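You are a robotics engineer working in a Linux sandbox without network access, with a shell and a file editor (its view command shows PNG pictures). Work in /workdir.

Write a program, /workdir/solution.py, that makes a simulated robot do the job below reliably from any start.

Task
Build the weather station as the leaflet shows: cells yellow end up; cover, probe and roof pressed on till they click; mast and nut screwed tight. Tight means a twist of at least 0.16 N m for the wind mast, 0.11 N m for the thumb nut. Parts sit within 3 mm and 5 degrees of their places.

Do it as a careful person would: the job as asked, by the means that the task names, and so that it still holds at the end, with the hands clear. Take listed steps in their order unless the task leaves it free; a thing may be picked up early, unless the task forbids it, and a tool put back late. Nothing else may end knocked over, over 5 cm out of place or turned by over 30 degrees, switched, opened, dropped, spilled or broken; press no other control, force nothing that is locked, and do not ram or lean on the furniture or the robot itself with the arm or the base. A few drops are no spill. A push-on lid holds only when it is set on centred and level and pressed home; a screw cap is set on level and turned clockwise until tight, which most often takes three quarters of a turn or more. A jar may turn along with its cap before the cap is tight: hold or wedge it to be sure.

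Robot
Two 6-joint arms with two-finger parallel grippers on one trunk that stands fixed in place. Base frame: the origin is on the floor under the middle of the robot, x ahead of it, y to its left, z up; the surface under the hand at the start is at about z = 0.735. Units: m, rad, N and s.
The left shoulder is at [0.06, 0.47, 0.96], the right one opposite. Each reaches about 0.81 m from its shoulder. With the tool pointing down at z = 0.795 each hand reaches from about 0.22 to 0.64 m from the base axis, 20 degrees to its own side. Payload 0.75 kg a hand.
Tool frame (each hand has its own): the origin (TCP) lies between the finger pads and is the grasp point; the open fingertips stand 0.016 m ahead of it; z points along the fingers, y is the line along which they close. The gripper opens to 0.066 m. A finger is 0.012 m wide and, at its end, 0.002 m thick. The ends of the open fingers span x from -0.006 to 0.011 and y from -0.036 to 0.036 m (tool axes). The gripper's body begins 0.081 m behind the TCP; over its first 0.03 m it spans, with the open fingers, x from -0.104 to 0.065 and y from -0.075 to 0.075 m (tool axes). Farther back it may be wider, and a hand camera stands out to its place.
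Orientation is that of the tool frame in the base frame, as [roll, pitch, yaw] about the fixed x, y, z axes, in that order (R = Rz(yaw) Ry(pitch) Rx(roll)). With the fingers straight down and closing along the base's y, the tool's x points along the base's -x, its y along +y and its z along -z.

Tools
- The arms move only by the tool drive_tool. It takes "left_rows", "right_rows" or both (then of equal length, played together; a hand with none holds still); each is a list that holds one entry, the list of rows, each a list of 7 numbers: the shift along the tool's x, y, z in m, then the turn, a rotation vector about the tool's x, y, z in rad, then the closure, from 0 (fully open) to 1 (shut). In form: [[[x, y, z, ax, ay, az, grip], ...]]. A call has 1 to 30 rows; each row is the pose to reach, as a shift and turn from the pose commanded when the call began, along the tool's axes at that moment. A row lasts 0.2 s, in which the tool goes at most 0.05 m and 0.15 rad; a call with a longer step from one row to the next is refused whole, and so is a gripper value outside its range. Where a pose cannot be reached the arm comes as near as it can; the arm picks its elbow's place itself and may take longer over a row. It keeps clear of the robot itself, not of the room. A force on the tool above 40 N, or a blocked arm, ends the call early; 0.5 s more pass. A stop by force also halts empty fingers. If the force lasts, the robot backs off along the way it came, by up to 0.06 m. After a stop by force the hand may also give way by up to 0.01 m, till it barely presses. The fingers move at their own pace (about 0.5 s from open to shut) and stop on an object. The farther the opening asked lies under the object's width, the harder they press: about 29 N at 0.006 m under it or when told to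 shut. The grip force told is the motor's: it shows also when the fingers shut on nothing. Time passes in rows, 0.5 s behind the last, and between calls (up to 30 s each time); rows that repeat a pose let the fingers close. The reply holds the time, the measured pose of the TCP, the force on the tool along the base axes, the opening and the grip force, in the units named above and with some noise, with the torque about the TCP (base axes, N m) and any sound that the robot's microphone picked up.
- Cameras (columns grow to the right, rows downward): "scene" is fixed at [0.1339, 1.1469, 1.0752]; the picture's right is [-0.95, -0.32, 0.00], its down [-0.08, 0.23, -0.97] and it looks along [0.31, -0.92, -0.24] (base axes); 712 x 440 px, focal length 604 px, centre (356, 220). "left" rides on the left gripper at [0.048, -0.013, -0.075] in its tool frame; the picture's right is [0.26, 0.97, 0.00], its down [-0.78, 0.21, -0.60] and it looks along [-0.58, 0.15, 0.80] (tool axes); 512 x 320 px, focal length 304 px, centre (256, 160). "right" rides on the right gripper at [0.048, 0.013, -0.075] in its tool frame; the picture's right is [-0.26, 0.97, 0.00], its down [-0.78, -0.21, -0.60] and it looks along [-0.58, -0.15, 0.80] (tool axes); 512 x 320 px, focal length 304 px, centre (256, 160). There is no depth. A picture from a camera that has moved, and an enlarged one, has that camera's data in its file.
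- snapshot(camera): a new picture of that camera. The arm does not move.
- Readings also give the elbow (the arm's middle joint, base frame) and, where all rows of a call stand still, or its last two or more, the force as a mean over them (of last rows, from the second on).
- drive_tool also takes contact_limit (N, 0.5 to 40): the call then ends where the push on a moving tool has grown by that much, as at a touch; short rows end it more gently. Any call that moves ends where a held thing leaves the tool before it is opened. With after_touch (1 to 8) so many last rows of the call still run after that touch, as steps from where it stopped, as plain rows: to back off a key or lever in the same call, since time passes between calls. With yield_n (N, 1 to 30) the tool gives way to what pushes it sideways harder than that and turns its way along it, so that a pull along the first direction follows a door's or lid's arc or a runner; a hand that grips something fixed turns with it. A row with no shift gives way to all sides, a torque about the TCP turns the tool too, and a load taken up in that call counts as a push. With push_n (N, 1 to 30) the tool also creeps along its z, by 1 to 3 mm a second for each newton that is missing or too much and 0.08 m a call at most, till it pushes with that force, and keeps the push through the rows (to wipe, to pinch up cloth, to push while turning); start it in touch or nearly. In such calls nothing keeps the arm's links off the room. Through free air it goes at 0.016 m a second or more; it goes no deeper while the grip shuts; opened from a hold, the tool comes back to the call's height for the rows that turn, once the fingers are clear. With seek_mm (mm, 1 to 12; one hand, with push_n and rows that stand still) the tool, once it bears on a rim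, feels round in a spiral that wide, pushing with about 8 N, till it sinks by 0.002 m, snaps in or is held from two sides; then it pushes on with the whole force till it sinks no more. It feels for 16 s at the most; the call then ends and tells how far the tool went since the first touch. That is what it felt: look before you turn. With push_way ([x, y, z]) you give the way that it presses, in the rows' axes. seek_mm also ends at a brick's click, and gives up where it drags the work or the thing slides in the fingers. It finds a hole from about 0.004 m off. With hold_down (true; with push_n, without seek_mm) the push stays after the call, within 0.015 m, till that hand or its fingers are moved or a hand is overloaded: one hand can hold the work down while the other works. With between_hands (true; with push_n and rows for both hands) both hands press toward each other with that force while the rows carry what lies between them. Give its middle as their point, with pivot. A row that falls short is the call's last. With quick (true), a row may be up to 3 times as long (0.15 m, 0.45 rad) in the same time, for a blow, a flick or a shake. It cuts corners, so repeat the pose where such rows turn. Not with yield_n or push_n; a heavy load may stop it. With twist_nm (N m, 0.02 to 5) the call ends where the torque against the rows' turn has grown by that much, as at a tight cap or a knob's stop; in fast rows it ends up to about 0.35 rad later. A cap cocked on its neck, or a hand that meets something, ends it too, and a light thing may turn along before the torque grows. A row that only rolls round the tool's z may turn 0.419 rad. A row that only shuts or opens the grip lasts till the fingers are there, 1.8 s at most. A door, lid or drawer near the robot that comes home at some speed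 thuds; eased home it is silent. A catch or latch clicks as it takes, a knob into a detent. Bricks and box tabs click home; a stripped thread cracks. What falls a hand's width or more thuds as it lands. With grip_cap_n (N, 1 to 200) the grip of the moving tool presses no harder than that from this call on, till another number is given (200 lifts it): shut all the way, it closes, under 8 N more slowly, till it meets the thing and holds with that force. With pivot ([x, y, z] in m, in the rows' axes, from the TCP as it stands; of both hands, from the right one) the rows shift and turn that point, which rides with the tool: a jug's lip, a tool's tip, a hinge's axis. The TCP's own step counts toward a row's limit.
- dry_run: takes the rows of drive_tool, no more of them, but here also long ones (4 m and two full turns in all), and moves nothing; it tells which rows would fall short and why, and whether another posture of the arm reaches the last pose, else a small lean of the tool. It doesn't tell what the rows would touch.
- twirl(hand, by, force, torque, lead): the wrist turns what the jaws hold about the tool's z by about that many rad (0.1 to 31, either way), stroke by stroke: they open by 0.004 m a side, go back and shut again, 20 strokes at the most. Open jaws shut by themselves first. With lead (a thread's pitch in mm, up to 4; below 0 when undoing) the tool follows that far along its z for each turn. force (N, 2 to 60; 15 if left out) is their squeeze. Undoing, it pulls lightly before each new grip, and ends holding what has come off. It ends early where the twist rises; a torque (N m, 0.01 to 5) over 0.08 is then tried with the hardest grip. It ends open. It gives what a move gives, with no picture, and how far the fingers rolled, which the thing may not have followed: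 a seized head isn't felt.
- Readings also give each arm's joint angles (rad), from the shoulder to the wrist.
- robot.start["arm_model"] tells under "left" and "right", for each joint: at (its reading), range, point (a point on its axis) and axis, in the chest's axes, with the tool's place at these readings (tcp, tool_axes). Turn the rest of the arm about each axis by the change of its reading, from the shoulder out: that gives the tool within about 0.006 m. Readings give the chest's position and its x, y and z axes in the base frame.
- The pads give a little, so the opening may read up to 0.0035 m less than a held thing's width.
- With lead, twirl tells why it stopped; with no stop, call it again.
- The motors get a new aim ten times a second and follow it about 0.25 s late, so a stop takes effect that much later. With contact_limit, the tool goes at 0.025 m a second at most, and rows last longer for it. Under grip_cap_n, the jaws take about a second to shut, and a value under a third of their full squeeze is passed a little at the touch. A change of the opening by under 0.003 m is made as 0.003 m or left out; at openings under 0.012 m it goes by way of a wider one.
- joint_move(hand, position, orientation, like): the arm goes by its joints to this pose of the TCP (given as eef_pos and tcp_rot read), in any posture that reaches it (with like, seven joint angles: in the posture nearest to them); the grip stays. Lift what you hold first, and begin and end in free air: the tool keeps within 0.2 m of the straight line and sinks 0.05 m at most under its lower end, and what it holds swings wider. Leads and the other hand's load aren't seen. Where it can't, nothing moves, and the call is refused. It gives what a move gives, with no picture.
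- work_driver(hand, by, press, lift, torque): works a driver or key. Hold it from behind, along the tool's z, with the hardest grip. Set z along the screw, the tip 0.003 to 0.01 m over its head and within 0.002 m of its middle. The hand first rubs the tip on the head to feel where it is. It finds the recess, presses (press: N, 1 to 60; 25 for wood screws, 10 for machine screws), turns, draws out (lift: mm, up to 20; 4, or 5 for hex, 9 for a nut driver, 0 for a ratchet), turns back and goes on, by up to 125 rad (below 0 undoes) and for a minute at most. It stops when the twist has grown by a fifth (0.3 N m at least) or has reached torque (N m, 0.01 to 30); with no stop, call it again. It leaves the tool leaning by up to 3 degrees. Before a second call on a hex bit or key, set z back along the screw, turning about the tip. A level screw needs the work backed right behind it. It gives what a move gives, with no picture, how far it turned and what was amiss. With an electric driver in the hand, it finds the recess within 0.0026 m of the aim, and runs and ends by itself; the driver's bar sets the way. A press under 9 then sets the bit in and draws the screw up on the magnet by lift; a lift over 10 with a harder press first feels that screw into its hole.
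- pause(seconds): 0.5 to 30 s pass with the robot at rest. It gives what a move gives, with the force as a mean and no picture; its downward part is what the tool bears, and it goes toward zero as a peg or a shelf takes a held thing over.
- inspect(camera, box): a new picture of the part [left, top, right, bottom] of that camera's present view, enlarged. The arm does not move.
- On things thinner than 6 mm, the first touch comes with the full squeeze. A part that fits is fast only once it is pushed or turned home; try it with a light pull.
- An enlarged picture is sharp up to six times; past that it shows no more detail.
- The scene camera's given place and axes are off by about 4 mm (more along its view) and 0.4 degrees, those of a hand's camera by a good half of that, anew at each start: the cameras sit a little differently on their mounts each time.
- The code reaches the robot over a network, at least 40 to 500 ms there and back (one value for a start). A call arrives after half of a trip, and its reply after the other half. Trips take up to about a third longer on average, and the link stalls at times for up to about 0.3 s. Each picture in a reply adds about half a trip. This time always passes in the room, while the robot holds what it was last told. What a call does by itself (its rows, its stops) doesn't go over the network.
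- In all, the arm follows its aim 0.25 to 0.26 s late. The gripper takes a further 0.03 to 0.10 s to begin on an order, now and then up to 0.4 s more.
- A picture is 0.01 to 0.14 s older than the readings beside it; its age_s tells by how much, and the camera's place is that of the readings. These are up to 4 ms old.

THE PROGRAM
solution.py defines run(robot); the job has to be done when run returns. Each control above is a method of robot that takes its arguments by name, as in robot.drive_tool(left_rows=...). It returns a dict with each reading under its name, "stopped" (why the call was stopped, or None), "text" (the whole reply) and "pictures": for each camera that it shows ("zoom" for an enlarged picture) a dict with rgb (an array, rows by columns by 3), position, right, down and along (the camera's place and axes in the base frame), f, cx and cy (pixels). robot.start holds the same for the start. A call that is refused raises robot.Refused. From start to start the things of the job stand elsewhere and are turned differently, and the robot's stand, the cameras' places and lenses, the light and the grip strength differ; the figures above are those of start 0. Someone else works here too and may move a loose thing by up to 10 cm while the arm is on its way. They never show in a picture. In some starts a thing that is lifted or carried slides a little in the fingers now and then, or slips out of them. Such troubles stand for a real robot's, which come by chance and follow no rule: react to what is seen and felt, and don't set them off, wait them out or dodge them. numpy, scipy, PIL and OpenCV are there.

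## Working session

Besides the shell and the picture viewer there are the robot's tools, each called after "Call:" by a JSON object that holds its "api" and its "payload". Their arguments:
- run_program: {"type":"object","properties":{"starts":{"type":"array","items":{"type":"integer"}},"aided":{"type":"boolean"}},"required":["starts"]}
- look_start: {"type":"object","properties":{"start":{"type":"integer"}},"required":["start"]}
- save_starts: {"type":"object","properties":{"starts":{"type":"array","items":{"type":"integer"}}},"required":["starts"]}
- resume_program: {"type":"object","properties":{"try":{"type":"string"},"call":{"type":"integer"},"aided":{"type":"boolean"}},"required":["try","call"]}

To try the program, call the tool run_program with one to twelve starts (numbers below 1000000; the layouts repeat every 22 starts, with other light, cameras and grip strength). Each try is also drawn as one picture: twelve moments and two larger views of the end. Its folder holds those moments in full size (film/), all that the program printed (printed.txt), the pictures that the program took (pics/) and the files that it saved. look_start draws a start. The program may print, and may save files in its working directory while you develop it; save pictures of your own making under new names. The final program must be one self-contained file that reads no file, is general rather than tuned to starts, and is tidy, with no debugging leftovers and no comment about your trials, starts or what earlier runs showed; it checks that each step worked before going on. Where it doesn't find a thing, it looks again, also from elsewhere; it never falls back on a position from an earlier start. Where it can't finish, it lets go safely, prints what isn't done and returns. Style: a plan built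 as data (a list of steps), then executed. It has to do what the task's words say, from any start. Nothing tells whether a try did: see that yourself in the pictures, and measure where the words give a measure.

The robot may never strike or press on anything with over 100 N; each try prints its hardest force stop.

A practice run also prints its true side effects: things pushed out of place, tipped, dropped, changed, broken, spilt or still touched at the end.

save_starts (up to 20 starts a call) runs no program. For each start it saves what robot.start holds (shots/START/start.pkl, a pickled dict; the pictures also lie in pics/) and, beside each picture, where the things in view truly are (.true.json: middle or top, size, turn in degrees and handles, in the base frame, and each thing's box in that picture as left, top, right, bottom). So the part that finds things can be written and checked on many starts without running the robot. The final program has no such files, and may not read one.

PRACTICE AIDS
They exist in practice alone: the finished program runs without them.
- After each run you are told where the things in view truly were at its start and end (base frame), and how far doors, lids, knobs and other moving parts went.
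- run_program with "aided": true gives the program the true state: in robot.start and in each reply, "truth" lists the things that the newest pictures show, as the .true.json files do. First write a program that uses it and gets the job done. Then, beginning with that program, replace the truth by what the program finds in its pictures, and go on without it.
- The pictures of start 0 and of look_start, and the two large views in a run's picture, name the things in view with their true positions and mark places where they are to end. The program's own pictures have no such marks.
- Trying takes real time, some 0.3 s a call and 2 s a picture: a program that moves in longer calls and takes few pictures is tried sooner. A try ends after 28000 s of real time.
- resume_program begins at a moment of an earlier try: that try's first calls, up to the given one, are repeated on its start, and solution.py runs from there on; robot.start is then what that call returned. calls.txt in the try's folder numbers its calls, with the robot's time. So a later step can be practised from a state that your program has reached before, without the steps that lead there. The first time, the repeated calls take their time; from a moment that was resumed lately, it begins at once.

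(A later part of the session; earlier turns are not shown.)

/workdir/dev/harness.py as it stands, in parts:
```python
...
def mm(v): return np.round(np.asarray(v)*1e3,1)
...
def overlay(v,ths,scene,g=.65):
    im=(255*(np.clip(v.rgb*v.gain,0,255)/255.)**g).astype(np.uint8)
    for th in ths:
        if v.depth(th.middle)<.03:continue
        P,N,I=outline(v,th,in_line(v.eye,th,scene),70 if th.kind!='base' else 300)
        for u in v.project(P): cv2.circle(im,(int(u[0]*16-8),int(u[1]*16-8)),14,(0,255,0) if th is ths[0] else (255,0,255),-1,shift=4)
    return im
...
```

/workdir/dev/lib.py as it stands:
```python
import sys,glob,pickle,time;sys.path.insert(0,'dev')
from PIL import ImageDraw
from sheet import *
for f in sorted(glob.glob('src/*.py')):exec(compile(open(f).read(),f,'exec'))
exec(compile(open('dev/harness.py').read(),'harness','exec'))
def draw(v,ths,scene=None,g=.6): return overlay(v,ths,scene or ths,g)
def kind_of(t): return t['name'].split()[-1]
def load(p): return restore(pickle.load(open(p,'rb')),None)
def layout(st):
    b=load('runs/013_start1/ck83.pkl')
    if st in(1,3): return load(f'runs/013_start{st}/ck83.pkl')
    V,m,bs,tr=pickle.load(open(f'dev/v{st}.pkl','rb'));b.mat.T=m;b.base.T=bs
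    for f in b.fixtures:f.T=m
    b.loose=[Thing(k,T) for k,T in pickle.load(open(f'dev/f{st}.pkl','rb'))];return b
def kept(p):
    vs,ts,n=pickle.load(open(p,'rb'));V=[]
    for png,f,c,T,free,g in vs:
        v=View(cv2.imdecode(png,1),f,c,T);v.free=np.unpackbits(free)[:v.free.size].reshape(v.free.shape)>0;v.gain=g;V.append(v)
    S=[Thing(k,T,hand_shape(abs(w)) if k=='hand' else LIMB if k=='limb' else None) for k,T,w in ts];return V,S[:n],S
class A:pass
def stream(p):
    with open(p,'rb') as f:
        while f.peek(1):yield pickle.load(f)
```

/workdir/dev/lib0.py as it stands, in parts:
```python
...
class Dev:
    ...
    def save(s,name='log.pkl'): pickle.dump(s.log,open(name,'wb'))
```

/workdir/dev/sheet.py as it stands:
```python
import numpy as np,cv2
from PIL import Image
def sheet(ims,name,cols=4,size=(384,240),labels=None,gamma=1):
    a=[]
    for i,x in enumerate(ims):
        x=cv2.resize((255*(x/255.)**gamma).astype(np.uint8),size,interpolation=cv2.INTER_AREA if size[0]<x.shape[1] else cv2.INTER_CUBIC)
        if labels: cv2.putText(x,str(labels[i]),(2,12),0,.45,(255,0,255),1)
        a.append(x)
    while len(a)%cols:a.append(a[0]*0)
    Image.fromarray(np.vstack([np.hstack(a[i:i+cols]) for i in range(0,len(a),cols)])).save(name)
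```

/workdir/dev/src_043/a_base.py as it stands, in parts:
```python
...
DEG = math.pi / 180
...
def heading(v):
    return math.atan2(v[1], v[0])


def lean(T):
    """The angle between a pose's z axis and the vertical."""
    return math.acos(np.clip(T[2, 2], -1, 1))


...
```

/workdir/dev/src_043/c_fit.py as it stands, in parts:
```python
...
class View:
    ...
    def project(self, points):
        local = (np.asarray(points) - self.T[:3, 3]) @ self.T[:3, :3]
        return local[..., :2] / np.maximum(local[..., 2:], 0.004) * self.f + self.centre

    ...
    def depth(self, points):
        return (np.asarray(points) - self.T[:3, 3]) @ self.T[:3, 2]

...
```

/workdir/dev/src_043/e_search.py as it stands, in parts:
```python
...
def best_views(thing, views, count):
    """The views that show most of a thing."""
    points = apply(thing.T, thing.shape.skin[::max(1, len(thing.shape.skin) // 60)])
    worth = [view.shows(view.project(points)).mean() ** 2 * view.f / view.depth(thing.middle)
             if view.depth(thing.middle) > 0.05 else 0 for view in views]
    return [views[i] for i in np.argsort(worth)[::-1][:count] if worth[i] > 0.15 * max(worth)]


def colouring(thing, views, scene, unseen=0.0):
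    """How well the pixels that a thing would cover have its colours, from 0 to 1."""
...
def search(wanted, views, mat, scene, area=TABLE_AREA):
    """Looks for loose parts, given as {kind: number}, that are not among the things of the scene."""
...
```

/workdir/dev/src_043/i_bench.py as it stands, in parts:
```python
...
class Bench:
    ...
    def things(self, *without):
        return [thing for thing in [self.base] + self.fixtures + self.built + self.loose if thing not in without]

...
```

```bash
cd /workdir && cat src/e_search.py; sed -n '/^SHAPES/,$p' src/b_shapes.py; diff dev/src_039/b_shapes.py src/b_shapes.py
```

```text
# ------------------------------------------------------------ finding things

VOXEL = 3 * MM
TABLE_HEIGHT, TABLE_AREA = 0.735, np.array([[0.20, -0.57], [0.80, 0.72]])
# The ways a part may rest: (tip about x, tip about y, yaw steps, degrees that they span).
UPRIGHT, UPSIDE_DOWN = (0, 0, 1, 360), (180, 0, 1, 360)
RESTS = {
    "cell": [UPRIGHT, (0, 90, 16, 360), UPSIDE_DOWN],
    "cover": [(90, 0, 12, 180), (0, 90, 12, 180), (0, 0, 12, 180)],
    "probe": [UPRIGHT, (0, 90, 16, 180)],
    "louvre": [UPRIGHT, UPSIDE_DOWN],
    "roof": [UPRIGHT, (160, 0, 6, 360)],
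    "tube": [UPRIGHT, (0, 90, 12, 180)],
    "funnel": [UPRIGHT, (0, 59, 12, 360), UPSIDE_DOWN],
    "mast": [UPRIGHT] + [(0, tip, 40, 360) for tip in (106, 95, 84, 72, 60, 48, 36)],
    "rotor": [(0, 0, 12, 120), (180, 0, 12, 120)],
    "ring": [UPRIGHT, (0, 40, 6, 360), (0, 90, 4, 180)],
    "vane": [(0, 0, 48, 360), (80, 0, 48, 360), (-80, 0, 48, 360)],
    "nut": [UPRIGHT, (0, 90, 8, 360), UPSIDE_DOWN],
}
UNEVEN = ("mast", "vane")       # parts that lie at a slant on level ground


def telling_colours(kind):
    """The colours by which a part is sought; small bits of steel are no help."""
    return sorted({p.colour for p in SHAPES[kind].solids if p.colour != "steel" or p.radius > 30 * MM})


def resting(kind, rotation, place):
    """The pose in which a part, turned so, has its middle over `place` and its lowest point at its height."""
    shape = SHAPES[kind]
    middle = rotation @ shape.middle
    return pose(np.asarray(place) - [middle[0], middle[1], (shape.points @ rotation[2]).min()], rotation)


def gather_votes(views, colours, area, heights):
    """For each colour, how much of it the views show at each voxel: arrays by z, y and x."""
    size = tuple(int(n) for n in (area[1] - area[0]) / VOXEL)
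    total = np.zeros((len(heights), size[1], size[0], len(colours) + 1), np.float32)
    for view in views:
        rgb = cv2.GaussianBlur(view.rgb, (0, 0), 0.7) * view.gain
        layers = np.dstack([likeness(rgb, c) * view.free for c in colours] + [view.free]).astype(np.float32)
        lens = np.array([[view.f, 0, view.centre[0] - 0.5], [0, view.f, view.centre[1] - 0.5], [0, 0, 1]])
        for k, z in enumerate(heights):
            M = lens @ inv(view.T)[:3] @ [[VOXEL, 0, area[0, 0]], [0, VOXEL, area[0, 1]], [0, 0, z], [0, 0, 1]]
            depth = (M[2, 0] * np.arange(size[0]) + M[2, 1] * np.arange(size[1])[:, None] + M[2, 2])[..., None]
            weight = np.where(depth > 0.05, 0.09 / (0.03 + depth ** 2), 0).astype(np.float32)
            total[k] += weight * cv2.warpPerspective(layers, M, size, flags=cv2.INTER_LINEAR | cv2.WARP_INVERSE_MAP)
    return {c: total[..., k] / (total[..., -1] + 0.2) for k, c in enumerate(colours)}


@functools.cache
def stencils(kind):
    """For each way of resting: its rotation, and weighted voxels in and around the part."""
    shape, found, chance = SHAPES[kind], [], np.random.default_rng(0)
    low, high = shape.points.min(0) - 9 * MM, shape.points.max(0) + 9 * MM
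    cloud = chance.uniform(low, high, (30000, 3))
    gap, groups = shape.distance(cloud), []
    colours = telling_colours(kind)
    for colour in colours:
        own = np.min([p.distance(cloud) for p in shape.solids if p.colour == colour], 0)
        groups += [(colour, cloud[own < 0.2 * MM][:120 // len(colours)], 1 / len(colours)),
                   (colour, cloud[(gap > 4 * MM) & (own < 9 * MM)][:200 // len(colours)], -1 / len(colours))]
    for about_x, about_y, steps, span in RESTS[kind]:
        for yaw in np.arange(steps) * span / steps:
            R = rot_z(yaw * DEG) @ rot_y(about_y * DEG) @ rot_x(about_x * DEG)
            entries = []
            for colour, points, weight in groups:
                cells = np.round(apply(resting(kind, R, (0, 0, -VOXEL / 2)), points) / VOXEL).astype(int)
                cells = cells[(cells[:, 2] >= 0) & (cells[:, 2] < 25)]
                entries += [(colour, cell, weight / len(cells)) for cell in cells]
            found.append((R, entries))
    return found


def likely_poses(kind, votes, area, mat, count):
    """The poses on the mat or the table at which the votes look most like this part."""
    pad, found = 36, []
    colours = telling_colours(kind)
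    padded = {c: np.pad(votes[c], ((0, 0), (pad, pad), (pad, pad))) for c in colours}
    rows, columns = next(iter(votes.values())).shape[1:]
    places = np.dstack(np.meshgrid(np.arange(columns), np.arange(rows))) * VOXEL + area[0]
    off_mat = mat.shape.distance(apply(inv(mat.T), np.dstack([places, np.full((rows, columns), mat.middle[2])])))
    for lift, allowed in ((0, off_mat > -4 * MM), (3, off_mat < 15 * MM)):
        seeds = np.any([votes[c][lift:lift + 16].max(0) > 0.4 for c in colours], 0)
        v, u = np.nonzero(allowed & ndimage.maximum_filter(seeds, 1 + 2 * int(SHAPES[kind].radius / 3 / VOXEL)))
        index = np.ravel_multi_index((lift, v + pad, u + pad), next(iter(padded.values())).shape)
        for R, entries in stencils(kind) if len(index) else ():
            score = np.zeros(len(index), np.float32)
            for colour, (x, y, z), weight in entries:
                score += weight * padded[colour].ravel()[index + (z * (rows + 2 * pad) + y) * (columns + 2 * pad) + x]
            for _ in range(count):
                best = np.argmax(score)
                ground = mat.T[2, 3] - MAT_THICKNESS + lift * VOXEL
                found.append((float(score[best]), resting(kind, R, np.r_[places[v[best], u[best]], ground])))
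                score[np.hypot(v - v[best], u - u[best]) < 7] = -1
    spots = []
    for score, T in sorted(found, key=lambda item: -item[0]):
        thing = Thing(kind, T)
        spot = next((s for s in spots if norm((s[0].middle - thing.middle)[:2]) < 22 * MM), None)
        if score > 0.12 and spot is None and len(spots) < count:
            spots.append([thing])
        elif score > 0.12 and spot and len(spot) < 4 and all(norm(t.T[2] - T[2]) > 0.002 or
                                                             t.T[:3, 0] @ T[:3, 0] + t.T[:3, 2] @ T[:3, 2] < 0.3 for t in spot):
            spot.append(thing)
    return [thing for spot in spots for thing in spot]


def home_poses(kind, mat):
    return [Thing(kind, mat.T @ pose(np.array(HOMES[kind][1]) * MM))] if kind in ("probe", "mast") else []


def heights_over_ground(points, mat):
    local = apply(inv(mat.T), points)
    on_mat = (np.abs(local[..., :2]) < mat.shape.points[:, :2].max(0)).all(-1)
    return local[..., 2] + np.where(on_mat, 0, MAT_THICKNESS)


def at_home(thing, mat):
    """Whether a part stands in its holder."""
    return thing.kind in HOMES and lean(thing.T) < 15 * DEG \
        and norm(apply(inv(mat.T), thing.T[:3, 3]) - np.array(HOMES[thing.kind][1]) * MM) < 8 * MM


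def on_edge(thing, mat):
    """Whether a part lies across the mat's edge."""
    return np.ptp(heights_over_ground(apply(thing.T, thing.shape.points) * [1, 1, 0], mat)) > 0.8 * MAT_THICKNESS


def resting_belief(thing, mat, shift):
    """A prior for a part that rests where it was last thought to be, give or take `shift`."""
    tip = 0.2 if on_edge(thing, mat) or 0.15 < abs(thing.T[2, 2]) < 0.99 or thing.kind in UNEVEN else 0.03
    return belief(thing, (shift, shift, 3 * MM), (tip, tip, 0.2))


def grounded_belief(thing, mat):
    """A prior for a part that has been fitted roughly; one that seems to rest squarely is first set so."""
    up = thing.T[2, :3]
    square = np.eye(3)[np.argmax(np.abs(up))] * np.sign(up[np.argmax(np.abs(up))])
    if thing.kind != "cover" and abs(square[2]) < 0.5:
        square = unit(up * [1, 1, 0])
    if on_edge(thing, mat) or thing.kind in UNEVEN or at_home(thing, mat) or square @ up < math.cos(13 * DEG):
        return resting_belief(thing, mat, 2 * MM)
    thing.T = turned(thing.T, swing(thing.T[:3, :3] @ square, UP), thing.middle)
    thing.T[2, 3] -= heights_over_ground(apply(thing.T, thing.shape.points), mat).min()
    return belief(thing, (2 * MM, 2 * MM, 0.8 * MM), (0.003, 0.003, 0.1))


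def best_views(thing, views, count):
    """The views that show most of a thing."""
    points = apply(thing.T, thing.shape.skin[::max(1, len(thing.shape.skin) // 60)])
    worth = [view.shows(view.project(points)).mean() ** 2 * view.f / view.depth(thing.middle)
             if view.depth(thing.middle) > 0.05 else 0 for view in views]
    return [views[i] for i in np.argsort(worth)[::-1][:count] if worth[i] > 0.15 * max(worth)]


def colouring(thing, views, scene, unseen=0.0):
    """How well the pixels that a thing would cover have its colours, from 0 to 1."""
    shares = {}
    for view in views:
        eye, around = view.eye, in_line(view.eye, thing, scene)
        corners = view.project(apply(thing.T, thing.shape.points))
        pixels = np.dstack(np.meshgrid(*np.linspace(corners.min(0), corners.max(0), 22).T)).reshape(-1, 2)
        pixels = pixels[view.shows(pixels)]
        if len(pixels) == 0:
            continue
        pieces, rays = [(p, thing.T) for p in thing.shape.solids] + around, view.rays(pixels)
        entries = np.array([p.entry((eye - T[:3, 3]) @ T[:3, :3], rays @ T[:3, :3]) for p, T in pieces])
        front, rgb = np.where(np.isfinite(entries.min(0)), entries.argmin(0), -1), view.colours(pixels[None])[0]
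        for k, piece in enumerate(thing.shape.solids):
            if piece.colour != "steel":
                shares.setdefault(piece.colour, []).extend(likeness(rgb[front == k], piece.colour))
    means = [np.mean(share) for share in shares.values() if len(share) > 8]
    return float(np.prod(means)) ** (1 / len(means)) if means else unseen


def openness(cover, views):
    """Above zero if the cover's foot looks open or its head looks shut; None if neither end shows."""
    grid = np.array(list(itertools.product(np.linspace(-17, 17, 9), np.linspace(-8, 8, 5)))) * MM
    signs = []
    for view, (sign, z) in itertools.product(views, ((1, 0.0), (-1, cover.shape.height))):
        points = apply(cover.T, np.c_[grid, np.full(len(grid), z)])
        facing, pixels = -sign * unit(view.T[:3, 3] - points.mean(0)) @ cover.T[:3, 2], view.project(points)
        if facing > 0.25 and view.shows(pixels).all():
            rgb = view.colours(pixels[None])[0]
            if np.median(rgb[:, 2] - rgb[:, 0]) > 5:
                signs.append(sign * math.log(78 / np.percentile(rgb[:, 2], 30)))
    return float(np.mean(signs)) if signs else None


def turn_over(thing):
    """Swaps a part's two ends."""
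    thing.T = turned(thing.T, math.pi * thing.T[:3, 1], thing.middle)


def overlap(a, b):
    """How deep two things reach into each other."""
    if norm(a.middle - b.middle) > a.shape.radius + b.shape.radius:
        return 0.0
    return max(-x.shape.distance(apply(inv(x.T) @ y.T, np.vstack([y.shape.skin, y.shape.middle]))).min()
               for x, y in ((a, b), (b, a)))


def clear_votes(votes, corner, thing):
    """Takes away the votes on, over and under a known thing."""
    taken = np.zeros(next(iter(votes.values())).shape[1:], np.uint8)
    for piece in thing.shape.solids:
        cells = np.round((apply(thing.T, piece.points)[:, :2] - corner) / VOXEL).astype(np.int32)
        cv2.fillConvexPoly(taken, cv2.convexHull(cells), 1)
    for volume in votes.values():
        volume[:, ndimage.maximum_filter(taken, 11 if thing.kind == "leaflet" else 3) > 0] = 0


def rate(thing, views, mat, scene):
    """Fits a guess at a resting part to the views; returns how believable it is, from 0 to 1."""
    views = best_views(thing, views, 7)
    if len(views) < 2 or colouring(thing, views, scene) < 0.2:
        return 0.0
    rough = thing.kind in ("cover", "funnel", "mast") and not at_home(thing, mat)
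    reaches = (12, 10, 8) * rough + (6, 4, 2.5, 1.5, 1)
    support, _ = fit({thing: resting_belief(thing, mat, 8 * MM)}, views, scene, reaches)[thing]
    gap = 0 if at_home(thing, mat) else heights_over_ground(apply(thing.T, thing.shape.skin), mat).min()
    usual = 0.8 if thing.T[2, 2] < -0.5 else 1.0
    return usual * support * colouring(thing, views, scene) / (1 + (gap / (7 * MM)) ** 2)


def search(wanted, views, mat, scene, area=TABLE_AREA):
    """Looks for loose parts, given as {kind: number}, that are not among the things of the scene."""
    colours = sorted({colour for kind in wanted for colour in telling_colours(kind)})
    heights = mat.T[2, 3] - MAT_THICKNESS + VOXEL * (0.5 + np.arange(28))
    votes = gather_votes(views, colours, area, heights)
    found = []
    for homes_only, least in ((True, 0.3), (False, 0.55), (False, 0.38), (True, 0.18), (False, 0.18)):
        known = scene + found
        solid = [thing for thing in known if thing.kind not in HOLDERS]
        for thing in solid:
            clear_votes(votes, area[0], thing)
        missing = {kind: number - sum(t.kind == kind for t in found) for kind, number in wanted.items()}
        guesses = [thing for kind, number in missing.items() if number
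                   for thing in (home_poses(kind, mat) if homes_only else likely_poses(kind, votes, area, mat, number + 2))]
        for rating, _, thing in sorted(((rate(t, views, mat, known), k, t) for k, t in enumerate(guesses)), reverse=True):
            if rating > least and missing[thing.kind] and all(overlap(thing, other) < 4 * MM for other in solid):
                missing[thing.kind] -= 1
                thing.rating = rating
                found.append(thing)
                solid.append(thing)
    return found


def balance(views):
    """The gains that give the mat, which fills most of the work area, its usual colour."""
    area = np.array(list(itertools.product(np.linspace(0.44, 0.68, 25), np.linspace(-0.35, 0.45, 80), [TABLE_HEIGHT])))
    pixels = [view.project(area)[view.shows(view.project(area))] for view in views]
    rgb = np.vstack([view.colours(p[None])[0] / view.gain for view, p in zip(views, pixels) if len(p)])
    usual = np.median(rgb, 0)
    for _ in range(4):
        usual = np.median(rgb[np.linalg.norm(rgb - usual, axis=1) < 0.25 * norm(usual)], 0)
    return (np.array([134, 95, 62]) / usual).astype(np.float32)


def find_mat(views):
    votes = gather_votes(views, ["mat"], TABLE_AREA, [TABLE_HEIGHT + MAT_THICKNESS])["mat"][0]
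    labels, count = ndimage.label(ndimage.binary_opening(votes > 0.5, iterations=3))
    if count == 0:
        raise Trouble("the mat is nowhere to be seen")
    cells = np.argwhere(labels == 1 + np.argmax(np.bincount(labels.ravel())[1:]))[:, ::-1]
    corners = cv2.boxPoints(cv2.minAreaRect(cells.astype(np.float32))) * VOXEL + TABLE_AREA[0]
    along = max(corners[1] - corners[0], corners[2] - corners[1], key=norm)
    middle = np.r_[corners.mean(0), TABLE_HEIGHT + MAT_THICKNESS]
    mat = Thing("mat", pose(middle, rot_z(heading(along * -np.sign(along[1])))))
    fit({mat: belief(mat, 10 * MM, 0.02)}, views, (), (14, 9, 5, 3, 2))
    return mat


def find_base(views, mat, built):
    """Finds the station's base by the grey rim of its top; the parts `built` on it are given in its frame."""
    size, found = SHAPES["base"].solids[0].points.max(0), []
    votes = gather_votes(views, ["grey"], TABLE_AREA, [mat.T[2, 3] + size[2]])["grey"][0]
    grid = np.dstack(np.mgrid[-58:59, -58:59][::-1]) * VOXEL
    for yaw in np.arange(0, 180, 3) * DEG:
        outside = (np.abs(grid @ rot_z(yaw)[:2, :2]) - size[:2]).max(-1)
        stencil = np.where(np.abs(outside) < 12 * MM, -np.sign(outside), 0).astype(np.float32)
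        _, score, _, place = cv2.minMaxLoc(cv2.filter2D(votes, -1, stencil, borderType=cv2.BORDER_CONSTANT))
        found.append((score, yaw, place))
    _, yaw, place = max(found)
    rated = []
    for turn in (yaw, yaw + math.pi):
        base = Thing("base", pose(np.r_[np.array(place) * VOXEL + TABLE_AREA[0], mat.T[2, 3]], rot_z(turn)))
        prior = belief(base, (10 * MM, 10 * MM, MM), (FIXED, FIXED, 0.05))
        riders = [thing.at(base.T @ thing.T) for thing in built]
        support = fit({base: prior}, best_views(base, views, 16), riders, (8, 5, 3, 2, 1), riders=riders)
        rated.append((support[base][0], turn, base))
    note("base", [round(r[0], 2) for r in rated])
    support, _, base = max(rated)
    if support < 0.45:
        raise Trouble("the station's base is nowhere to be seen")
    return base
SHAPES = {
    "cell": Shape(lathe("black", (7, 0), (7, 35)), lathe("yellow", (7, 35), (7, 47.6))),
    "cover": Shape(rounded("blue", 23.3, 14, 1.8, (0, 0), (0, 52.7), (1.4, 54.2))),
    "probe": Shape(lathe("red", (6.8, 10), (6.8, 70), (5.3, 72)), lathe("steel", (2.8, 0), (2.8, 10), sides=20)),
    "louvre": Shape(lathe("white", (26.1, 0), (26.1, 8.2), (11.2, 13.1)), hole(7.5, 13.1)),
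    "roof": Shape(lathe("blue", (26, 0), (26, 11), (20, 16), (11, 18.3), (2, 19))),
    "tube": Shape(lathe("grey", (17, 0), (17, 70))),
    "funnel": Shape(lathe("black", (12.2, 0), (12.9, 1), (12.9, 10.7)),
                    lathe("black", (16.9, 10.7), (25.8, 21.5), (25.8, 31.2))),
    "mast": Shape(lathe("black", (13.8, 10), (13.8, 26)), lathe("steel", (9, 26), (9, 98.3)),
                  lathe("steel", (3.9, 98.3), (3.9, 168), (2.7, 170)),
                  lathe("steel", (2.3, 0), (3, 0.8), (3, 10), sides=20)),
    "rotor": Shape(*rotor_pieces()),
    "ring": Shape(lathe("white", (11.1, 0), (11.1, 6.6), (10.6, 7.1)), hole(4.4, 7.1)),
    "vane": Shape(*vane_pieces()),
    "nut": Shape(lathe("blue", (13.1, 0), (13.1, 13.6), (10, 15.8))),
    "base": Shape(rounded("grey", 150, 42.4, 4, (0, 0), (0, 24), (2, 26)),
                  lathe("black", (14.8, 26), (14.8, 37.5), at=(TEMP, 0, 0)), hole(3, 37.5, (TEMP, 0, 0)),
                  block("black", (HOLDER - 19.5, HOLDER + 19.5), (-10.3, 10.3), (26, 60)),
                  hole(7.25, 60, (HOLDER - CELL_STEP, 0, 0)), hole(7.25, 60, (HOLDER + CELL_STEP, 0, 0)),
                  lathe("black", (14.8, 26), (14.8, 37.5), at=(WIND, 0, 0)), hole(3.9, 37.5, (WIND, 0, 0)),
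                  lathe("black", (21.4, 26), (21.4, 43.5), at=(RAIN, 0, 0))),
    # The mat and what belongs to it share one origin, under the base's middle.
    "mat": Shape(block("mat", (-430, 430), (-150, 150), (-9, 0))),
    "rack": Shape(block("wood", (-337, -193), (71, 109), (0, 19))),
    "stand": Shape(block("wood", (208, 242), (-17, 17), (0, 15))),
    "peg": Shape(lathe("wood", (3.5, 0), (3.5, 14), at=(176, 105, 0), sides=8)),
    "leaflet": Shape(loft("paper", (-9, (-235, 235), (168, 337)), (270, (-235, 235), (329, 337)))),
}
MAT_THICKNESS = 9 * MM
# Parts that may stand in a holder on the mat: the holder, and the part's place there in mm.
HOMES = {"probe": ("rack", (-215, 90, 6)), "mast": ("stand", (225, 0, 5)), "vane": ("peg", (176, 105, 0))}
HOLDERS = [holder for holder, _ in HOMES.values()]

FINGER_TIP = ((16, (-1.1, 8.8), (0, 1.7)), (-44, (-21.8, 20.6), (5.4, 28.5)))
FINGER_ROOT = ((-41, (-20, 20), (5, 27)), (-48, (-22, 28), (5, 31)), (-56, (-24, 31), (5.5, 34)),
               (-66, (-24, 30), (6, 37)), (-82, (-22, 20), (7, 42)))
HAND_BODY = (block("black", (-20, 22), (-75, 75), (-112, -80)),
             block("black", (-35, 35), (-35, 35), (-235, -105)),
             loft("black", (-85, (-104, -60), (-23, 23)), (-140, (-112, -20), (-23, 23))),
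             loft("black", (-70, (40, 66), (-30, 30)), (-100, (20, 66), (-30, 30))))
LIMB = Shape(block("black", (-36, 36), (-36, 36), (-30, 330)))


def fingers(colour, width, *lofts):
    """Both fingers' pieces at an opening in mm."""
    return [loft(colour, *[(z, xs, [side * (y + width / 2) for y in ys]) for z, xs, ys in layers])
            for layers in lofts for side in (1, -1)]


@functools.cache
def hand_shape(width):
    """The gripper in its tool frame at an opening in whole mm."""
    return Shape(*fingers("black", width, FINGER_TIP, FINGER_ROOT), *HAND_BODY)


class Thing:
    """A shape at a pose T."""

    def __init__(self, kind, T, shape=None):
        self.kind, self.T, self.shape = kind, T, shape or SHAPES[kind]

    @property
    def middle(self):
        return apply(self.T, self.shape.middle)

    def at(self, T):
        return Thing(self.kind, T, self.shape)
87,88c87,88
<     yield from (lathe("black", (10.8, 0), (10.8, 30)), hole(4.6, 30))
<     cup = [(13.2 * math.cos(a), 13.2 * math.sin(a) - 1.2) for a in np.radians([0, 20, 40, 60, 78])]
---
>     yield from (lathe("black", (10.75, 0), (10.75, 29)), hole(4.1, 29))
>     cup = [(13.25 * math.cos(a), 13.25 * math.sin(a) - 1.45) for a in np.radians([0, 20, 40, 60, 78])]
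90,91c90,91
<         yield block("black", (9, 39), (-1.7, 1.7), (12.1, 15.5), A)
<         yield lathe("black", *cup, at=A @ [50.1, 0, 13.8], axes=A @ rot_x(90 * DEG), sides=20)
---
>         yield block("black", (9, 39), (-1.3, 1.3), (11.3, 15.7), A)
>         yield lathe("black", *cup, at=A @ [50, 0, 13.55], axes=A @ rot_x(90 * DEG), sides=20)
95,99c95,99
<     fin = ((-51.7, 0.7), (-51.7, 12.6), (-68.6, 39), (-88, 39), (-81.7, 0.7))
<     return (lathe("red", (11, 0), (11, 22.7)), hole(4.6, 22.7),
<             block("red", (-51.7, 43.1), (-2.2, 2.2), (2.2, 6.7)),
<             lathe("steel", (2.2, 43.1), (4.8, 47.1), (4.8, 59.7), (0.5, 78),
<                   at=(0, 0, 4.5), axes=rot_y(90 * DEG), sides=16),
---
>     fin = ((-50.6, 1.9), (-50.6, 11.6), (-68.2, 39.5), (-88, 39.5), (-82, 1.9))
>     return (lathe("red", (10.85, 0), (10.85, 23.2)), hole(4.1, 23.2),
>             block("red", (-50.6, 42.3), (-2, 2), (2, 7.2)),
>             lathe("steel", (2.2, 42.3), (4.5, 46.5), (4.5, 59.4), (0.5, 77.7),
>                   at=(0, 0, 4.6), axes=rot_y(90 * DEG), sides=16),
109c109
<     "cover": Shape(rounded("blue", 23.3, 13.7, 3, (0, 0), (0, 53), (1.5, 55))),
---
>     "cover": Shape(rounded("blue", 23.3, 14, 1.8, (0, 0), (0, 52.7), (1.4, 54.2))),
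111,112c111,112
<     "louvre": Shape(lathe("white", (26, 0), (26, 8.1), (9, 13)), hole(7.5, 13)),
<     "roof": Shape(lathe("blue", (26, 0), (26, 11), (20, 14.5), (11, 18), (2, 19))),
---
>     "louvre": Shape(lathe("white", (26.1, 0), (26.1, 8.2), (11.2, 13.1)), hole(7.5, 13.1)),
>     "roof": Shape(lathe("blue", (26, 0), (26, 11), (20, 16), (11, 18.3), (2, 19))),
114,115c114,115
<     "funnel": Shape(lathe("black", (13.5, 0), (13.5, 8.5)),
<                     lathe("black", (17.7, 8.5), (17.7, 13), (26, 21.5), (26, 31))),
---
>     "funnel": Shape(lathe("black", (12.2, 0), (12.9, 1), (12.9, 10.7)),
>                     lathe("black", (16.9, 10.7), (25.8, 21.5), (25.8, 31.2))),
120c120
<     "ring": Shape(lathe("white", (10.2, 0), (11, 0.8), (11, 7.2), (10.2, 8)), hole(4.3, 8)),
---
>     "ring": Shape(lathe("white", (11.1, 0), (11.1, 6.6), (10.6, 7.1)), hole(4.4, 7.1)),
122c122
<     "nut": Shape(lathe("blue", (13, 0), (13, 13.2), (11, 16))),
---
>     "nut": Shape(lathe("blue", (13.1, 0), (13.1, 13.6), (10, 15.8))),
```

```bash
cd /workdir && cat dev/show.py; ls runs/043_start61/ | grep -E "vane|survey" | head; python3 dev/show.py 043_start61 'o17*look_vane' ; ls runs/043_start60 | grep vane
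```

```text
# show.py run pattern... -> pics/a.png (one row per overlay file)
import sys,glob,numpy as np
from PIL import Image,ImageDraw
run=glob.glob(f'runs/{sys.argv[1]}*')[0];fs=sorted(f for p in sys.argv[2:] for f in glob.glob(f'{run}/o*{p}*.jpg'))
tiles=[]
for f in fs:
    a=Image.open(f)
    for k in range(a.width//640):
        t=a.crop((640*k,0,640*k+640,400));ImageDraw.Draw(t).text((4,4),f.split('/')[-1][:-4],fill=(255,0,255));tiles.append(t)
cols=3 if len(tiles)<=9 else 4;w=560 if cols==3 else 450;h=w*5//8;rows=-(-len(tiles)//cols)
out=Image.new('RGB',(w*min(cols,len(tiles)),h*rows))
for i,t in enumerate(tiles):out.paste(t.resize((w,h),Image.LANCZOS),(i%cols*w,i//cols*h))
out.save('pics/a.png');print(len(tiles),'tiles')
o1725_look_vane.jpg
o1725_look_vane.pkl
o1816_look_vane.jpg
o1816_look_vane.pkl
o1906_look_vane.jpg
o1906_look_vane.pkl
o1996_look_vane.jpg
o1996_look_vane.pkl
o2088_look_vane.jpg
o2088_look_vane.pkl
o1053_look_vane.jpg
o1053_look_vane.pkl
o1144_look_vane.jpg
o1144_look_vane.pkl
o1234_look_vane.jpg
o1234_look_vane.pkl
o1324_look_vane.jpg
o1324_look_vane.pkl
o1416_look_vane.jpg
o1416_look_vane.pkl
o1505_look_vane.jpg
o1505_look_vane.pkl
o1508_pre_vane.jpg
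o1508_pre_vane.pkl
o1519_hover_vane.jpg
o1519_hover_vane.pkl
o1550_done_vane.jpg
o1550_done_vane.pklTraceback (most recent call last):
    fh = fp.fileno()
         ^^^^^^^^^
AttributeError: '_idat' object has no attribute 'fileno'

During handling of the above exception, another exception occurred:

Traceback (most recent call last):
  File "/workdir/dev/show.py", line 13, in <module>
    out.save('pics/a.png');print(len(tiles),'tiles')
    ~~~~~~~~^^^^^^^^^^^^^^
ValueError: cannot write empty image
```

```bash
cd /workdir && python3 dev/show.py 043_start61 1725_look 1816_look; ls runs/043_start6[01] | grep survey
```

```text
4 tiles
survey1137.pkl
survey1229.pkl
survey1319.pkl
survey1409.pkl
survey1500.pkl
survey1809.pkl
survey1901.pkl
survey1991.pkl
survey2081.pkl
survey2172.pkl
survey2263.pkl
survey2352.pkl
survey2444.pkl
survey377.pkl
survey595.pkl
survey784.pkl
```

View /workdir/pics/a.png

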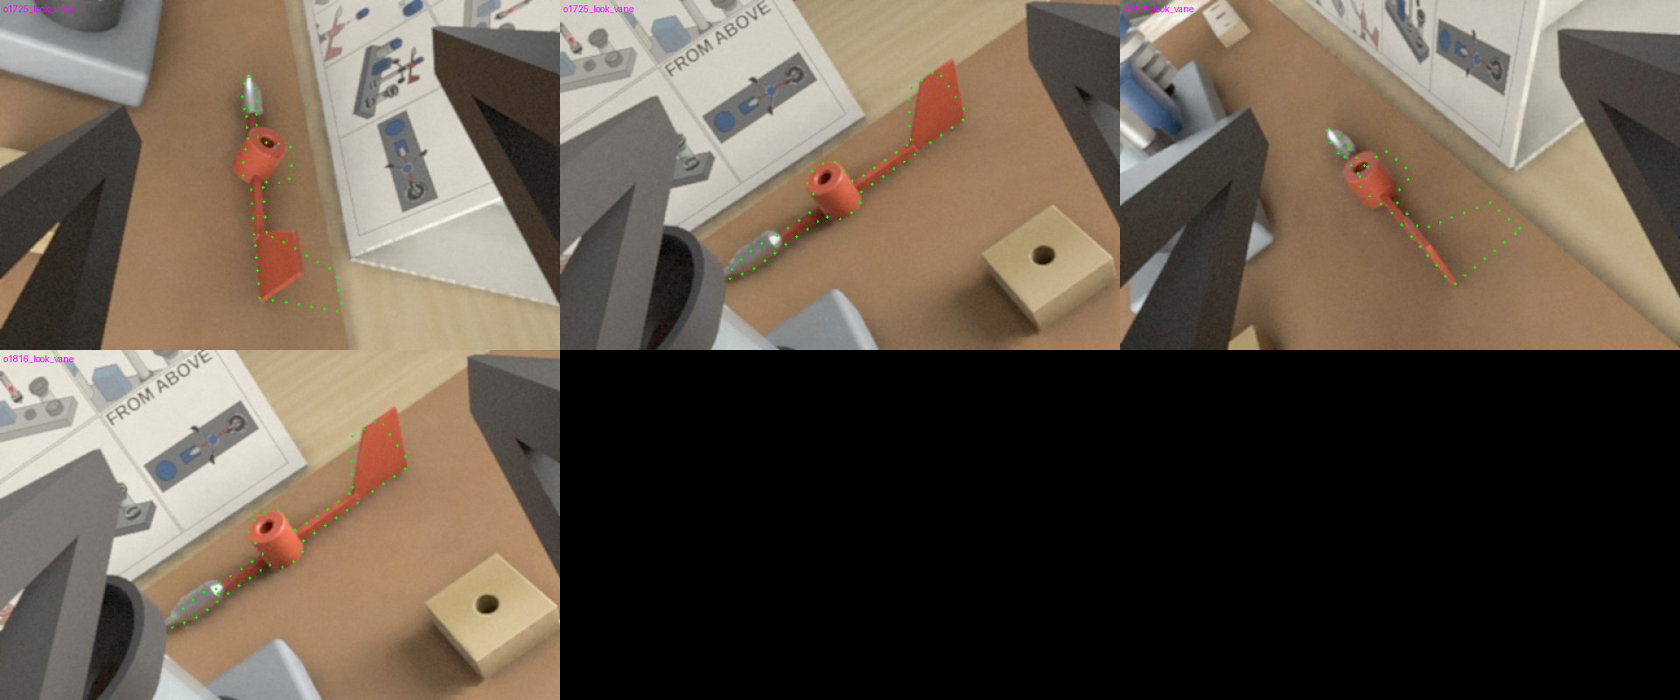

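```bash
cd /workdir && cat > dev/e19.py <<'EOF'
exec(open('dev/lib.py').read())
run,n=sys.argv[1:3];kinds=sys.argv[3:]
b=load(f'runs/{run}/ck{n}.pkl');V,_,_=kept(f'runs/{run}/survey{n}.pkl')
_rate=rate
def rate(t,views,mat,scene):
    T0=t.T;m0=t.middle;c0=colouring(t,best_views(t,views,7),scene);r=_rate(t,views,mat,scene)
    print(t.kind,mm(m0),f'lean {lean(T0)/DEG:.0f} yaw {heading(T0[:3,0])/DEG:.0f} col {c0:.2f} ->',mm(t.middle),f'lean {lean(t.T)/DEG:.0f} col {colouring(t,best_views(t,views,7),scene):.2f} r {r:.2f}');return r
F=search(collections.Counter(kinds),V,b.mat,b.things(*[t for t in b.loose if t.kind in kinds]))
t=F[0];ims=[]
for v in best_views(t,V,7):
    im=overlay(v,[t],b.things());u=v.project(t.middle).astype(int);u=np.clip(u,70,v.size-70)
    ims.append(cv2.resize(im[u[1]-70:u[1]+70,u[0]-70:u[0]+70],(250,250),interpolation=cv2.INTER_CUBIC))
Image.fromarray(np.hstack(ims)).save('pics/a.png')
EOF
export OMP_NUM_THREADS=1 OPENBLAS_NUM_THREADS=1; python3 dev/e19.py 043_start61 1809 vane
```

```text
vane [ 653. -114.  764.] lean 0 yaw -90 col 0.47 -> [ 652.4 -114.6  764.3] lean 3 col 0.48 r 0.24
vane [ 659.  -126.   758.3] lean 80 yaw 90 col 0.72 -> [ 665.7 -126.6  753.3] lean 86 col 0.74 r 0.38
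vane [ 644.  -120.   758.3] lean 80 yaw -60 col 0.44 -> [ 641.6 -121.1  758.3] lean 96 col 0.51 r 0.11
vane [ 656.  -111.   758.3] lean 80 yaw -173 col 0.41 -> [ 652.2 -110.6  758.2] lean 77 col 0.36 r 0.08
vane [ 662.  -186.   758.3] lean 80 yaw 165 col 0.36 -> [ 662.3 -181.9  757.8] lean 92 col 0.40 r 0.08
vane [ 665.  -195.   758.3] lean 80 yaw -165 col 0.41 -> [ 664.2 -196.1  755.6] lean 100 col 0.40 r 0.10
vane [ 656. -186.  764.] lean 0 yaw -90 col 0.62 -> [ 652.7 -186.1  763.8] lean 6 col 0.70 r 0.26
vane [ 647.  -186.   758.3] lean 80 yaw 60 col 0.30 -> [ 643.2 -187.1  759.8] lean 79 col 0.30 r 0.04
vane [ 653. -165.  764.] lean 0 yaw -142 col 0.21 -> [ 651.6 -166.   763.9] lean 2 col 0.21 r 0.03
vane [ 641.  -165.   758.3] lean 80 yaw 30 col 0.18 -> [ 641.  -165.   758.3] lean 80 col 0.18 r 0.00
vane [ 656.  -162.   758.3] lean 80 yaw 172 col 0.26 -> [ 660.2 -164.8  758.7] lean 91 col 0.27 r 0.04
vane [ 641.  -177.   758.3] lean 80 yaw -15 col 0.21 -> [ 641.7 -177.8  758.9] lean 74 col 0.21 r 0.03
vane [ 653. -114.  764.] lean 0 yaw -90 col 0.47 -> [ 652.4 -114.6  764.3] lean 3 col 0.48 r 0.24
vane [ 659.  -126.   758.3] lean 80 yaw 90 col 0.72 -> [ 665.7 -126.6  753.3] lean 86 col 0.74 r 0.38
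vane [ 644.  -120.   758.3] lean 80 yaw -60 col 0.44 -> [ 641.6 -121.1  758.3] lean 96 col 0.51 r 0.11
vane [ 656.  -111.   758.3] lean 80 yaw -173 col 0.41 -> [ 652.2 -110.6  758.2] lean 77 col 0.36 r 0.08
vane [ 662.  -186.   758.3] lean 80 yaw 165 col 0.36 -> [ 662.3 -181.9  757.8] lean 92 col 0.40 r 0.08
vane [ 665.  -195.   758.3] lean 80 yaw -165 col 0.41 -> [ 664.2 -196.1  755.6] lean 100 col 0.40 r 0.10
vane [ 656. -186.  764.] lean 0 yaw -90 col 0.62 -> [ 652.7 -186.1  763.8] lean 6 col 0.70 r 0.26
vane [ 647.  -186.   758.3] lean 80 yaw 60 col 0.30 -> [ 643.2 -187.1  759.8] lean 79 col 0.30 r 0.04
vane [ 653. -165.  764.] lean 0 yaw -142 col 0.21 -> [ 651.6 -166.   763.9] lean 2 col 0.21 r 0.03
vane [ 641.  -165.   758.3] lean 80 yaw 30 col 0.18 -> [ 641.  -165.   758.3] lean 80 col 0.18 r 0.00
vane [ 656.  -162.   758.3] lean 80 yaw 172 col 0.26 -> [ 660.2 -164.8  758.7] lean 91 col 0.27 r 0.04
vane [ 641.  -177.   758.3] lean 80 yaw -15 col 0.21 -> [ 641.7 -177.8  758.9] lean 74 col 0.21 r 0.03
```

View /workdir/pics/a.png

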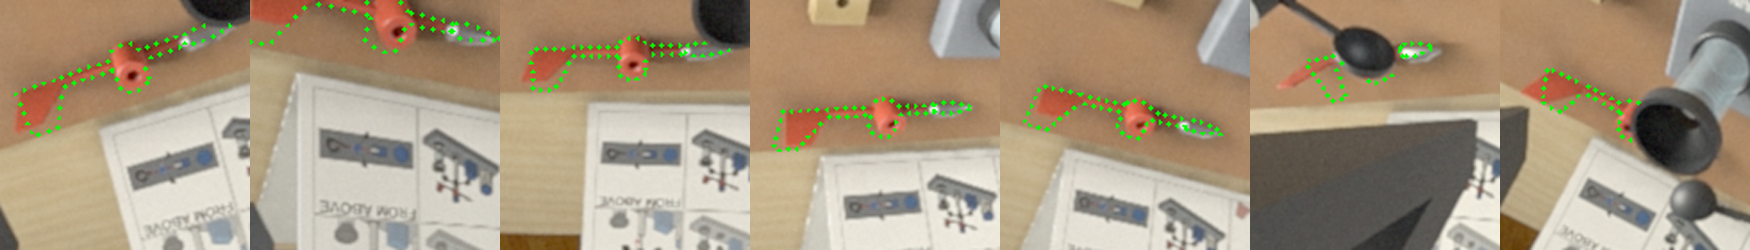

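```bash
cd /workdir && awk '/step 9/,0' runs/043_start62/log.txt | grep -vE "swoop|trials|track" | cut -c1-170 | awk '/^check tube/,0' | head -60; python3 dev/show.py 043_start62 $(ls runs/043_start62 | grep -E "(hover|blocked)_funnel.jpg" | head -4 | sed 's/^o//;s/.jpg//')
```

```text
check tube 0.95 [-0.4 -0.2 -0.1] 0.80
== checkpoint 624 done tube real=2096 cpu=103 sim=1452
#### step 10 funnel
examine funnel (0.9939024390243902, 163) 0.89 [ 0.9 -1.8  2.2]mm [-2.1 -2.9 -3.5]deg [ 445.5 -250.9  761.3] 0.03
hold right 20.00 Style(tilt=0.3490658503988659, roll=0, span=52, low=21, azimuth=None, along=None, endwise=False) 0.14 direct
pre (1.0, 85) 0.74 [0.4 1.4 0.1]mm [-0.1 -0.   0. ]deg
shut 50.10 52 [-0.2 -1.1  0.5]mm [ 0.1  0.1 -0.2]deg
measure (0.8385416666666666, 161) 0.76 (0.8688524590163934, 53) in hand [-1.8 -0.   6.6]mm [ 0.6 -0.   1. ]deg open False
aligned True [-0.7 -0.5 11.4]
    low [1.  0.6] 11.30 f 0.00 F [ 8.24 -0.18  6.7 ]
    low [0.9 0.2] 11.20 f 1.20 F [-0.92 -0.    6.3 ]
    low [0.8 0.1] 11.00 f 2.70 F [-3.92  0.18  7.8 ]
    low [ 0.1 -0.2] 11.00 f 4.58 F [-5.37 -0.29  8.4 ]
lowered False False [-0.6 -0.5 11. ]
measure (0.6923076923076923, 135) 0.58 (0.5853658536585366, 48) in hand [ 1.5  1.2 -1.1]mm [-0.9  1.1  0.5]deg open False
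aligned True [ 0.8  0.2 13.4]
    low [-0.5  0. ] 12.00 f 0.00 F [-13.94  -0.48   2.5 ]
    low [-0.5  0.1] 12.00 f 0.00 F [-10.77  -0.15   4.9 ]
    low [0.1 0.7] 12.00 f 1.20 F [-1.17 -0.45  7.4 ]
    low [0.2 0.8] 11.70 f 2.70 F [-13.54  -0.16   6.4 ]
    low [0.1 0.8] 11.70 f 4.58 F [-1.42  0.03  9.4 ]
lowered False False [-0.   0.3 11.7]
measure (0.893048128342246, 167) 0.80 (0.863013698630137, 63) in hand [-1.7 -0.3  1.2]mm [-0.5 -1.7 -1.1]deg open False
aligned True [-1.2  0.1 13.5]
    low [-0.7  0.3] 11.00 f 0.00 F [-12.43  -0.64   3.2 ]
    low [0.4 1.6] 11.10 f 0.00 F [ 3.77 -0.22  6.6 ]
    low [0.8 1.6] 11.20 f 1.20 F [-9.09  0.17  4.7 ]
    low [0.8 1.5] 11.10 f 2.70 F [-12.64   0.19   6.2 ]
    low [0.5 1.6] 10.80 f 4.58 F [15.22 -0.57 13.4 ]
    low [0.  1.3] 10.60 f 6.92 F [13.32  0.14 14.6 ]
lowered False False [-2.5  0.2 10.6]
measure (0.8913043478260869, 164) 0.79 (0.8481012658227848, 67) in hand [-0.5 -0.4 -0.1]mm [-0.6 -0.6 -1.4]deg open False
aligned True [ 0.1  0.1 11.1]
    low [-0.1  0.3] 11.10 f 0.00 F [-1.88 -0.49  4.7 ]
    low [0.2 0.2] 11.10 f 1.20 F [-9.6   0.35  4.9 ]
    low [-0.1 -0.1] 11.10 f 2.70 F [-15.58  -0.31   5.3 ]
    low [-0.  0.] 11.00 f 4.58 F [-2.08 -1.64  9.6 ]
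    low [-0.4 -0.3] 10.70 f 6.92 F [-12.4    1.84  10.9 ]
    low [-0.5 -0.3] 10.70 f 9.85 F [-12.35   0.22  14.2 ]
lowered False False [ 0.4 -0.4 10.7]
TROUBLE funnel the funnel does not go in
    low [-0.2  0.3] 2.50 f 0.00 F [1.41 0.11 3.8 ]
    low [-0.7 -0.2] 0.70 f 0.00 F [-2.57  0.23  3.6 ]
    low [-0.9 -0.3] 0.00 f 0.00 F [-4.    1.33  6.4 ]
    low [-0.8 -0.3] -0.10 f 0.00 F [-4.29  0.53  8.5 ]
    low [-0.7 -0.2] -0.10 f 1.20 F [-11.92   0.09   8.7 ]
down [2.3 0.8 0.1]mm [ 0.2 -0.1 -0.3]deg
base [0.18, 0.72]
stock 6 {} [('nut', np.float64(0.46))]
== checkpoint 822 stock real=2620 cpu=128 sim=1859
examine funnel (0.9685534591194969, 154) 0.86 [ 0.4 -0.9  1.4]mm [-0.1 -0.9  0.5]deg [ 426.2 -231.3  761.1] 0.04
hold right 20.00 Style(tilt=0.3490658503988659, roll=0, span=52, low=21, azimuth=None, along=None, endwise=False) 0.14 direct
pre (0.972972972972973, 72) 0.80 [ 0.9  0.8 -0. ]mm [-0.  0. -0.]deg
shut 50.70 52 [-0.4 -0.5 -0.9]mm [ 0.1  0.2 -0. ]deg
measure (0.8131868131868132, 148) 0.71 (0.8493150684931506, 62) in hand [-1.   1.3  1.4]mm [ 0.  -0.5 -1.6]deg open False
aligned True [-0.3  1.2 14.8]
    low [-0.2 -0.2] 12.50 f 0.00 F [ 1.69 -0.79  4.5 ]
    low [0.5 0.6] 10.90 f 0.00 F [15.36 -0.46  8.6 ]
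    low [0.9 1. ] 10.90 f 0.00 F [ 4.37 -0.57  8.3 ]
    low [1.5 0.7] 10.90 f 1.20 F [15.92 -1.2  10.4 ]
8 tiles
```

View /workdir/pics/a.png

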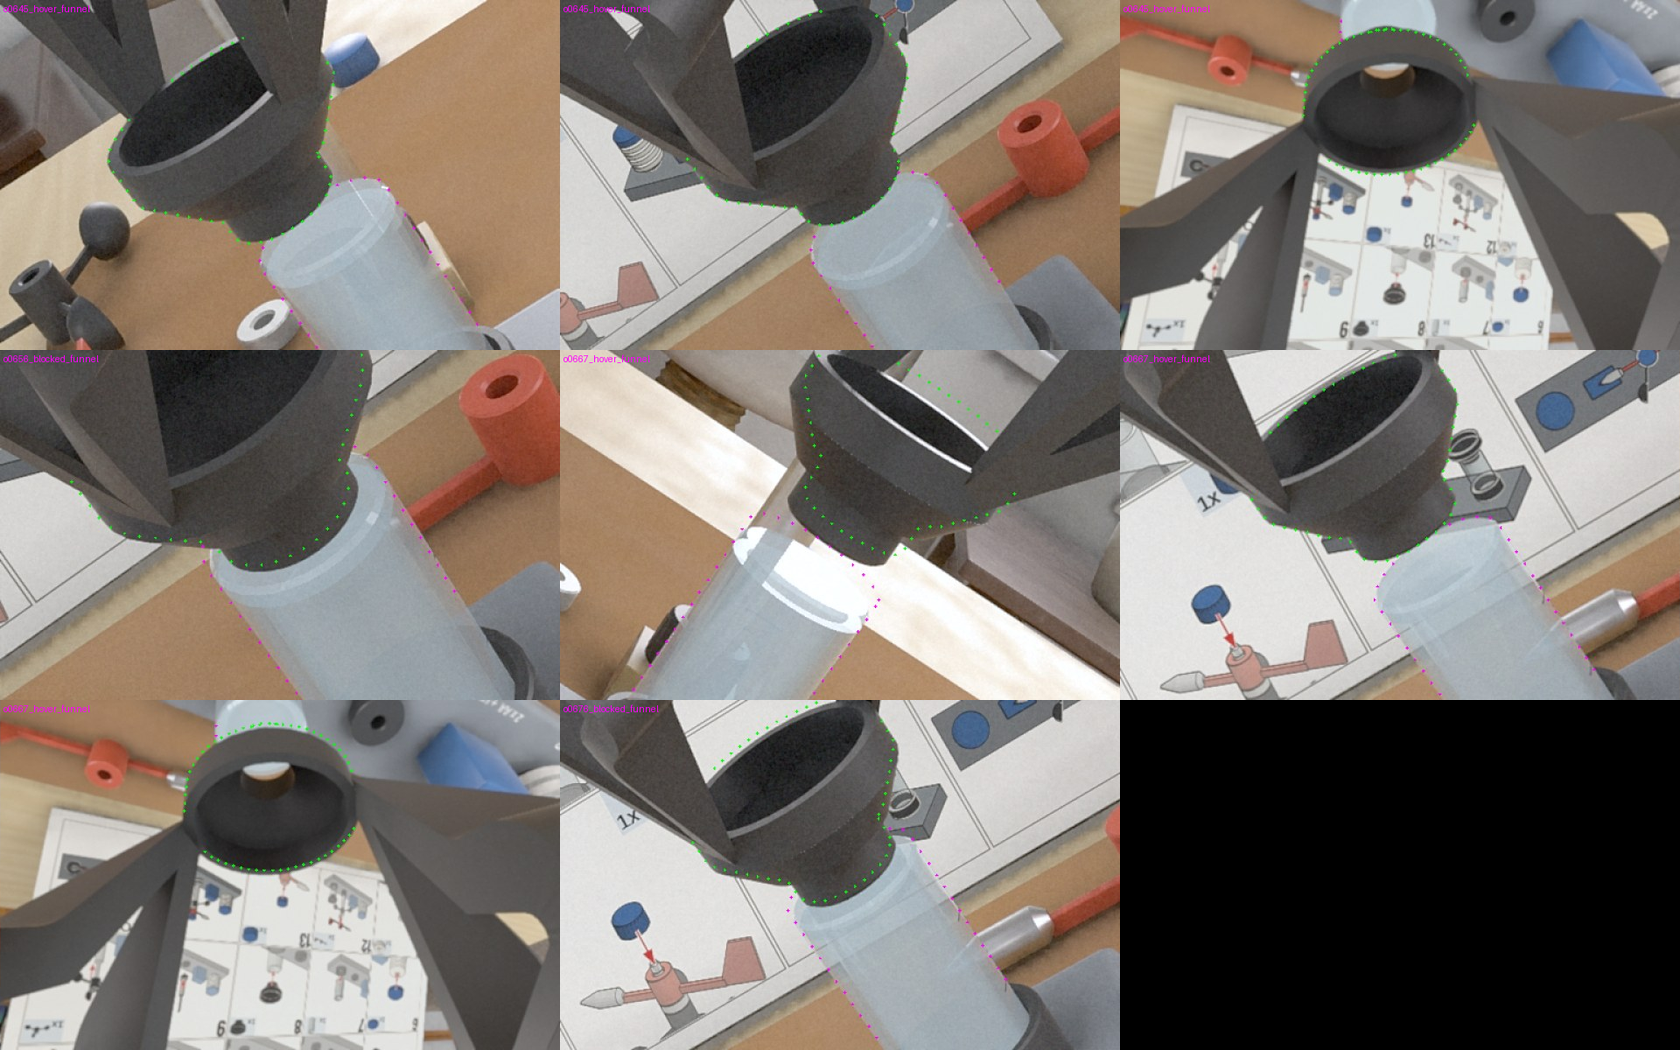

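```bash
cd /workdir && ls runs/043_start62 | grep "tube.jpg"; cat > /tmp/v.py <<'EOF'
exec(open('dev/lib.py').read())
fs=sorted(glob.glob('runs/043_start62/o*look_tube.pkl'))+sorted(glob.glob('runs/043_start62/o*done_tube.pkl'))+sorted(glob.glob('runs/043_start[45]*/o*done_tube.pkl'))[:7]
ims=[]
for f in fs:
    V,ths,S=kept(f)
    for v in V:
        t=ths[0];u=v.project(t.middle);r=0.048*v.f/v.depth(t.middle)
        M=np.array([[r/140,0,u[0]-r],[0,r/140,u[1]-r]])
        ims.append(cv2.warpAffine(np.clip(v.rgb*v.gain,0,255).astype(np.uint8),M,(280,280),flags=cv2.INTER_AREA|cv2.WARP_INVERSE_MAP))
while len(ims)%6: ims.append(ims[0]*0)
Image.fromarray(np.vstack([np.hstack(ims[i:i+6]) for i in range(0,len(ims),6)])).save('pics/a.png')
EOF
python3 /tmp/v.py
```

```text
o0584_look_tube.jpg
o0587_pre_tube.jpg
o0598_hover_tube.jpg
o0624_done_tube.jpg
```

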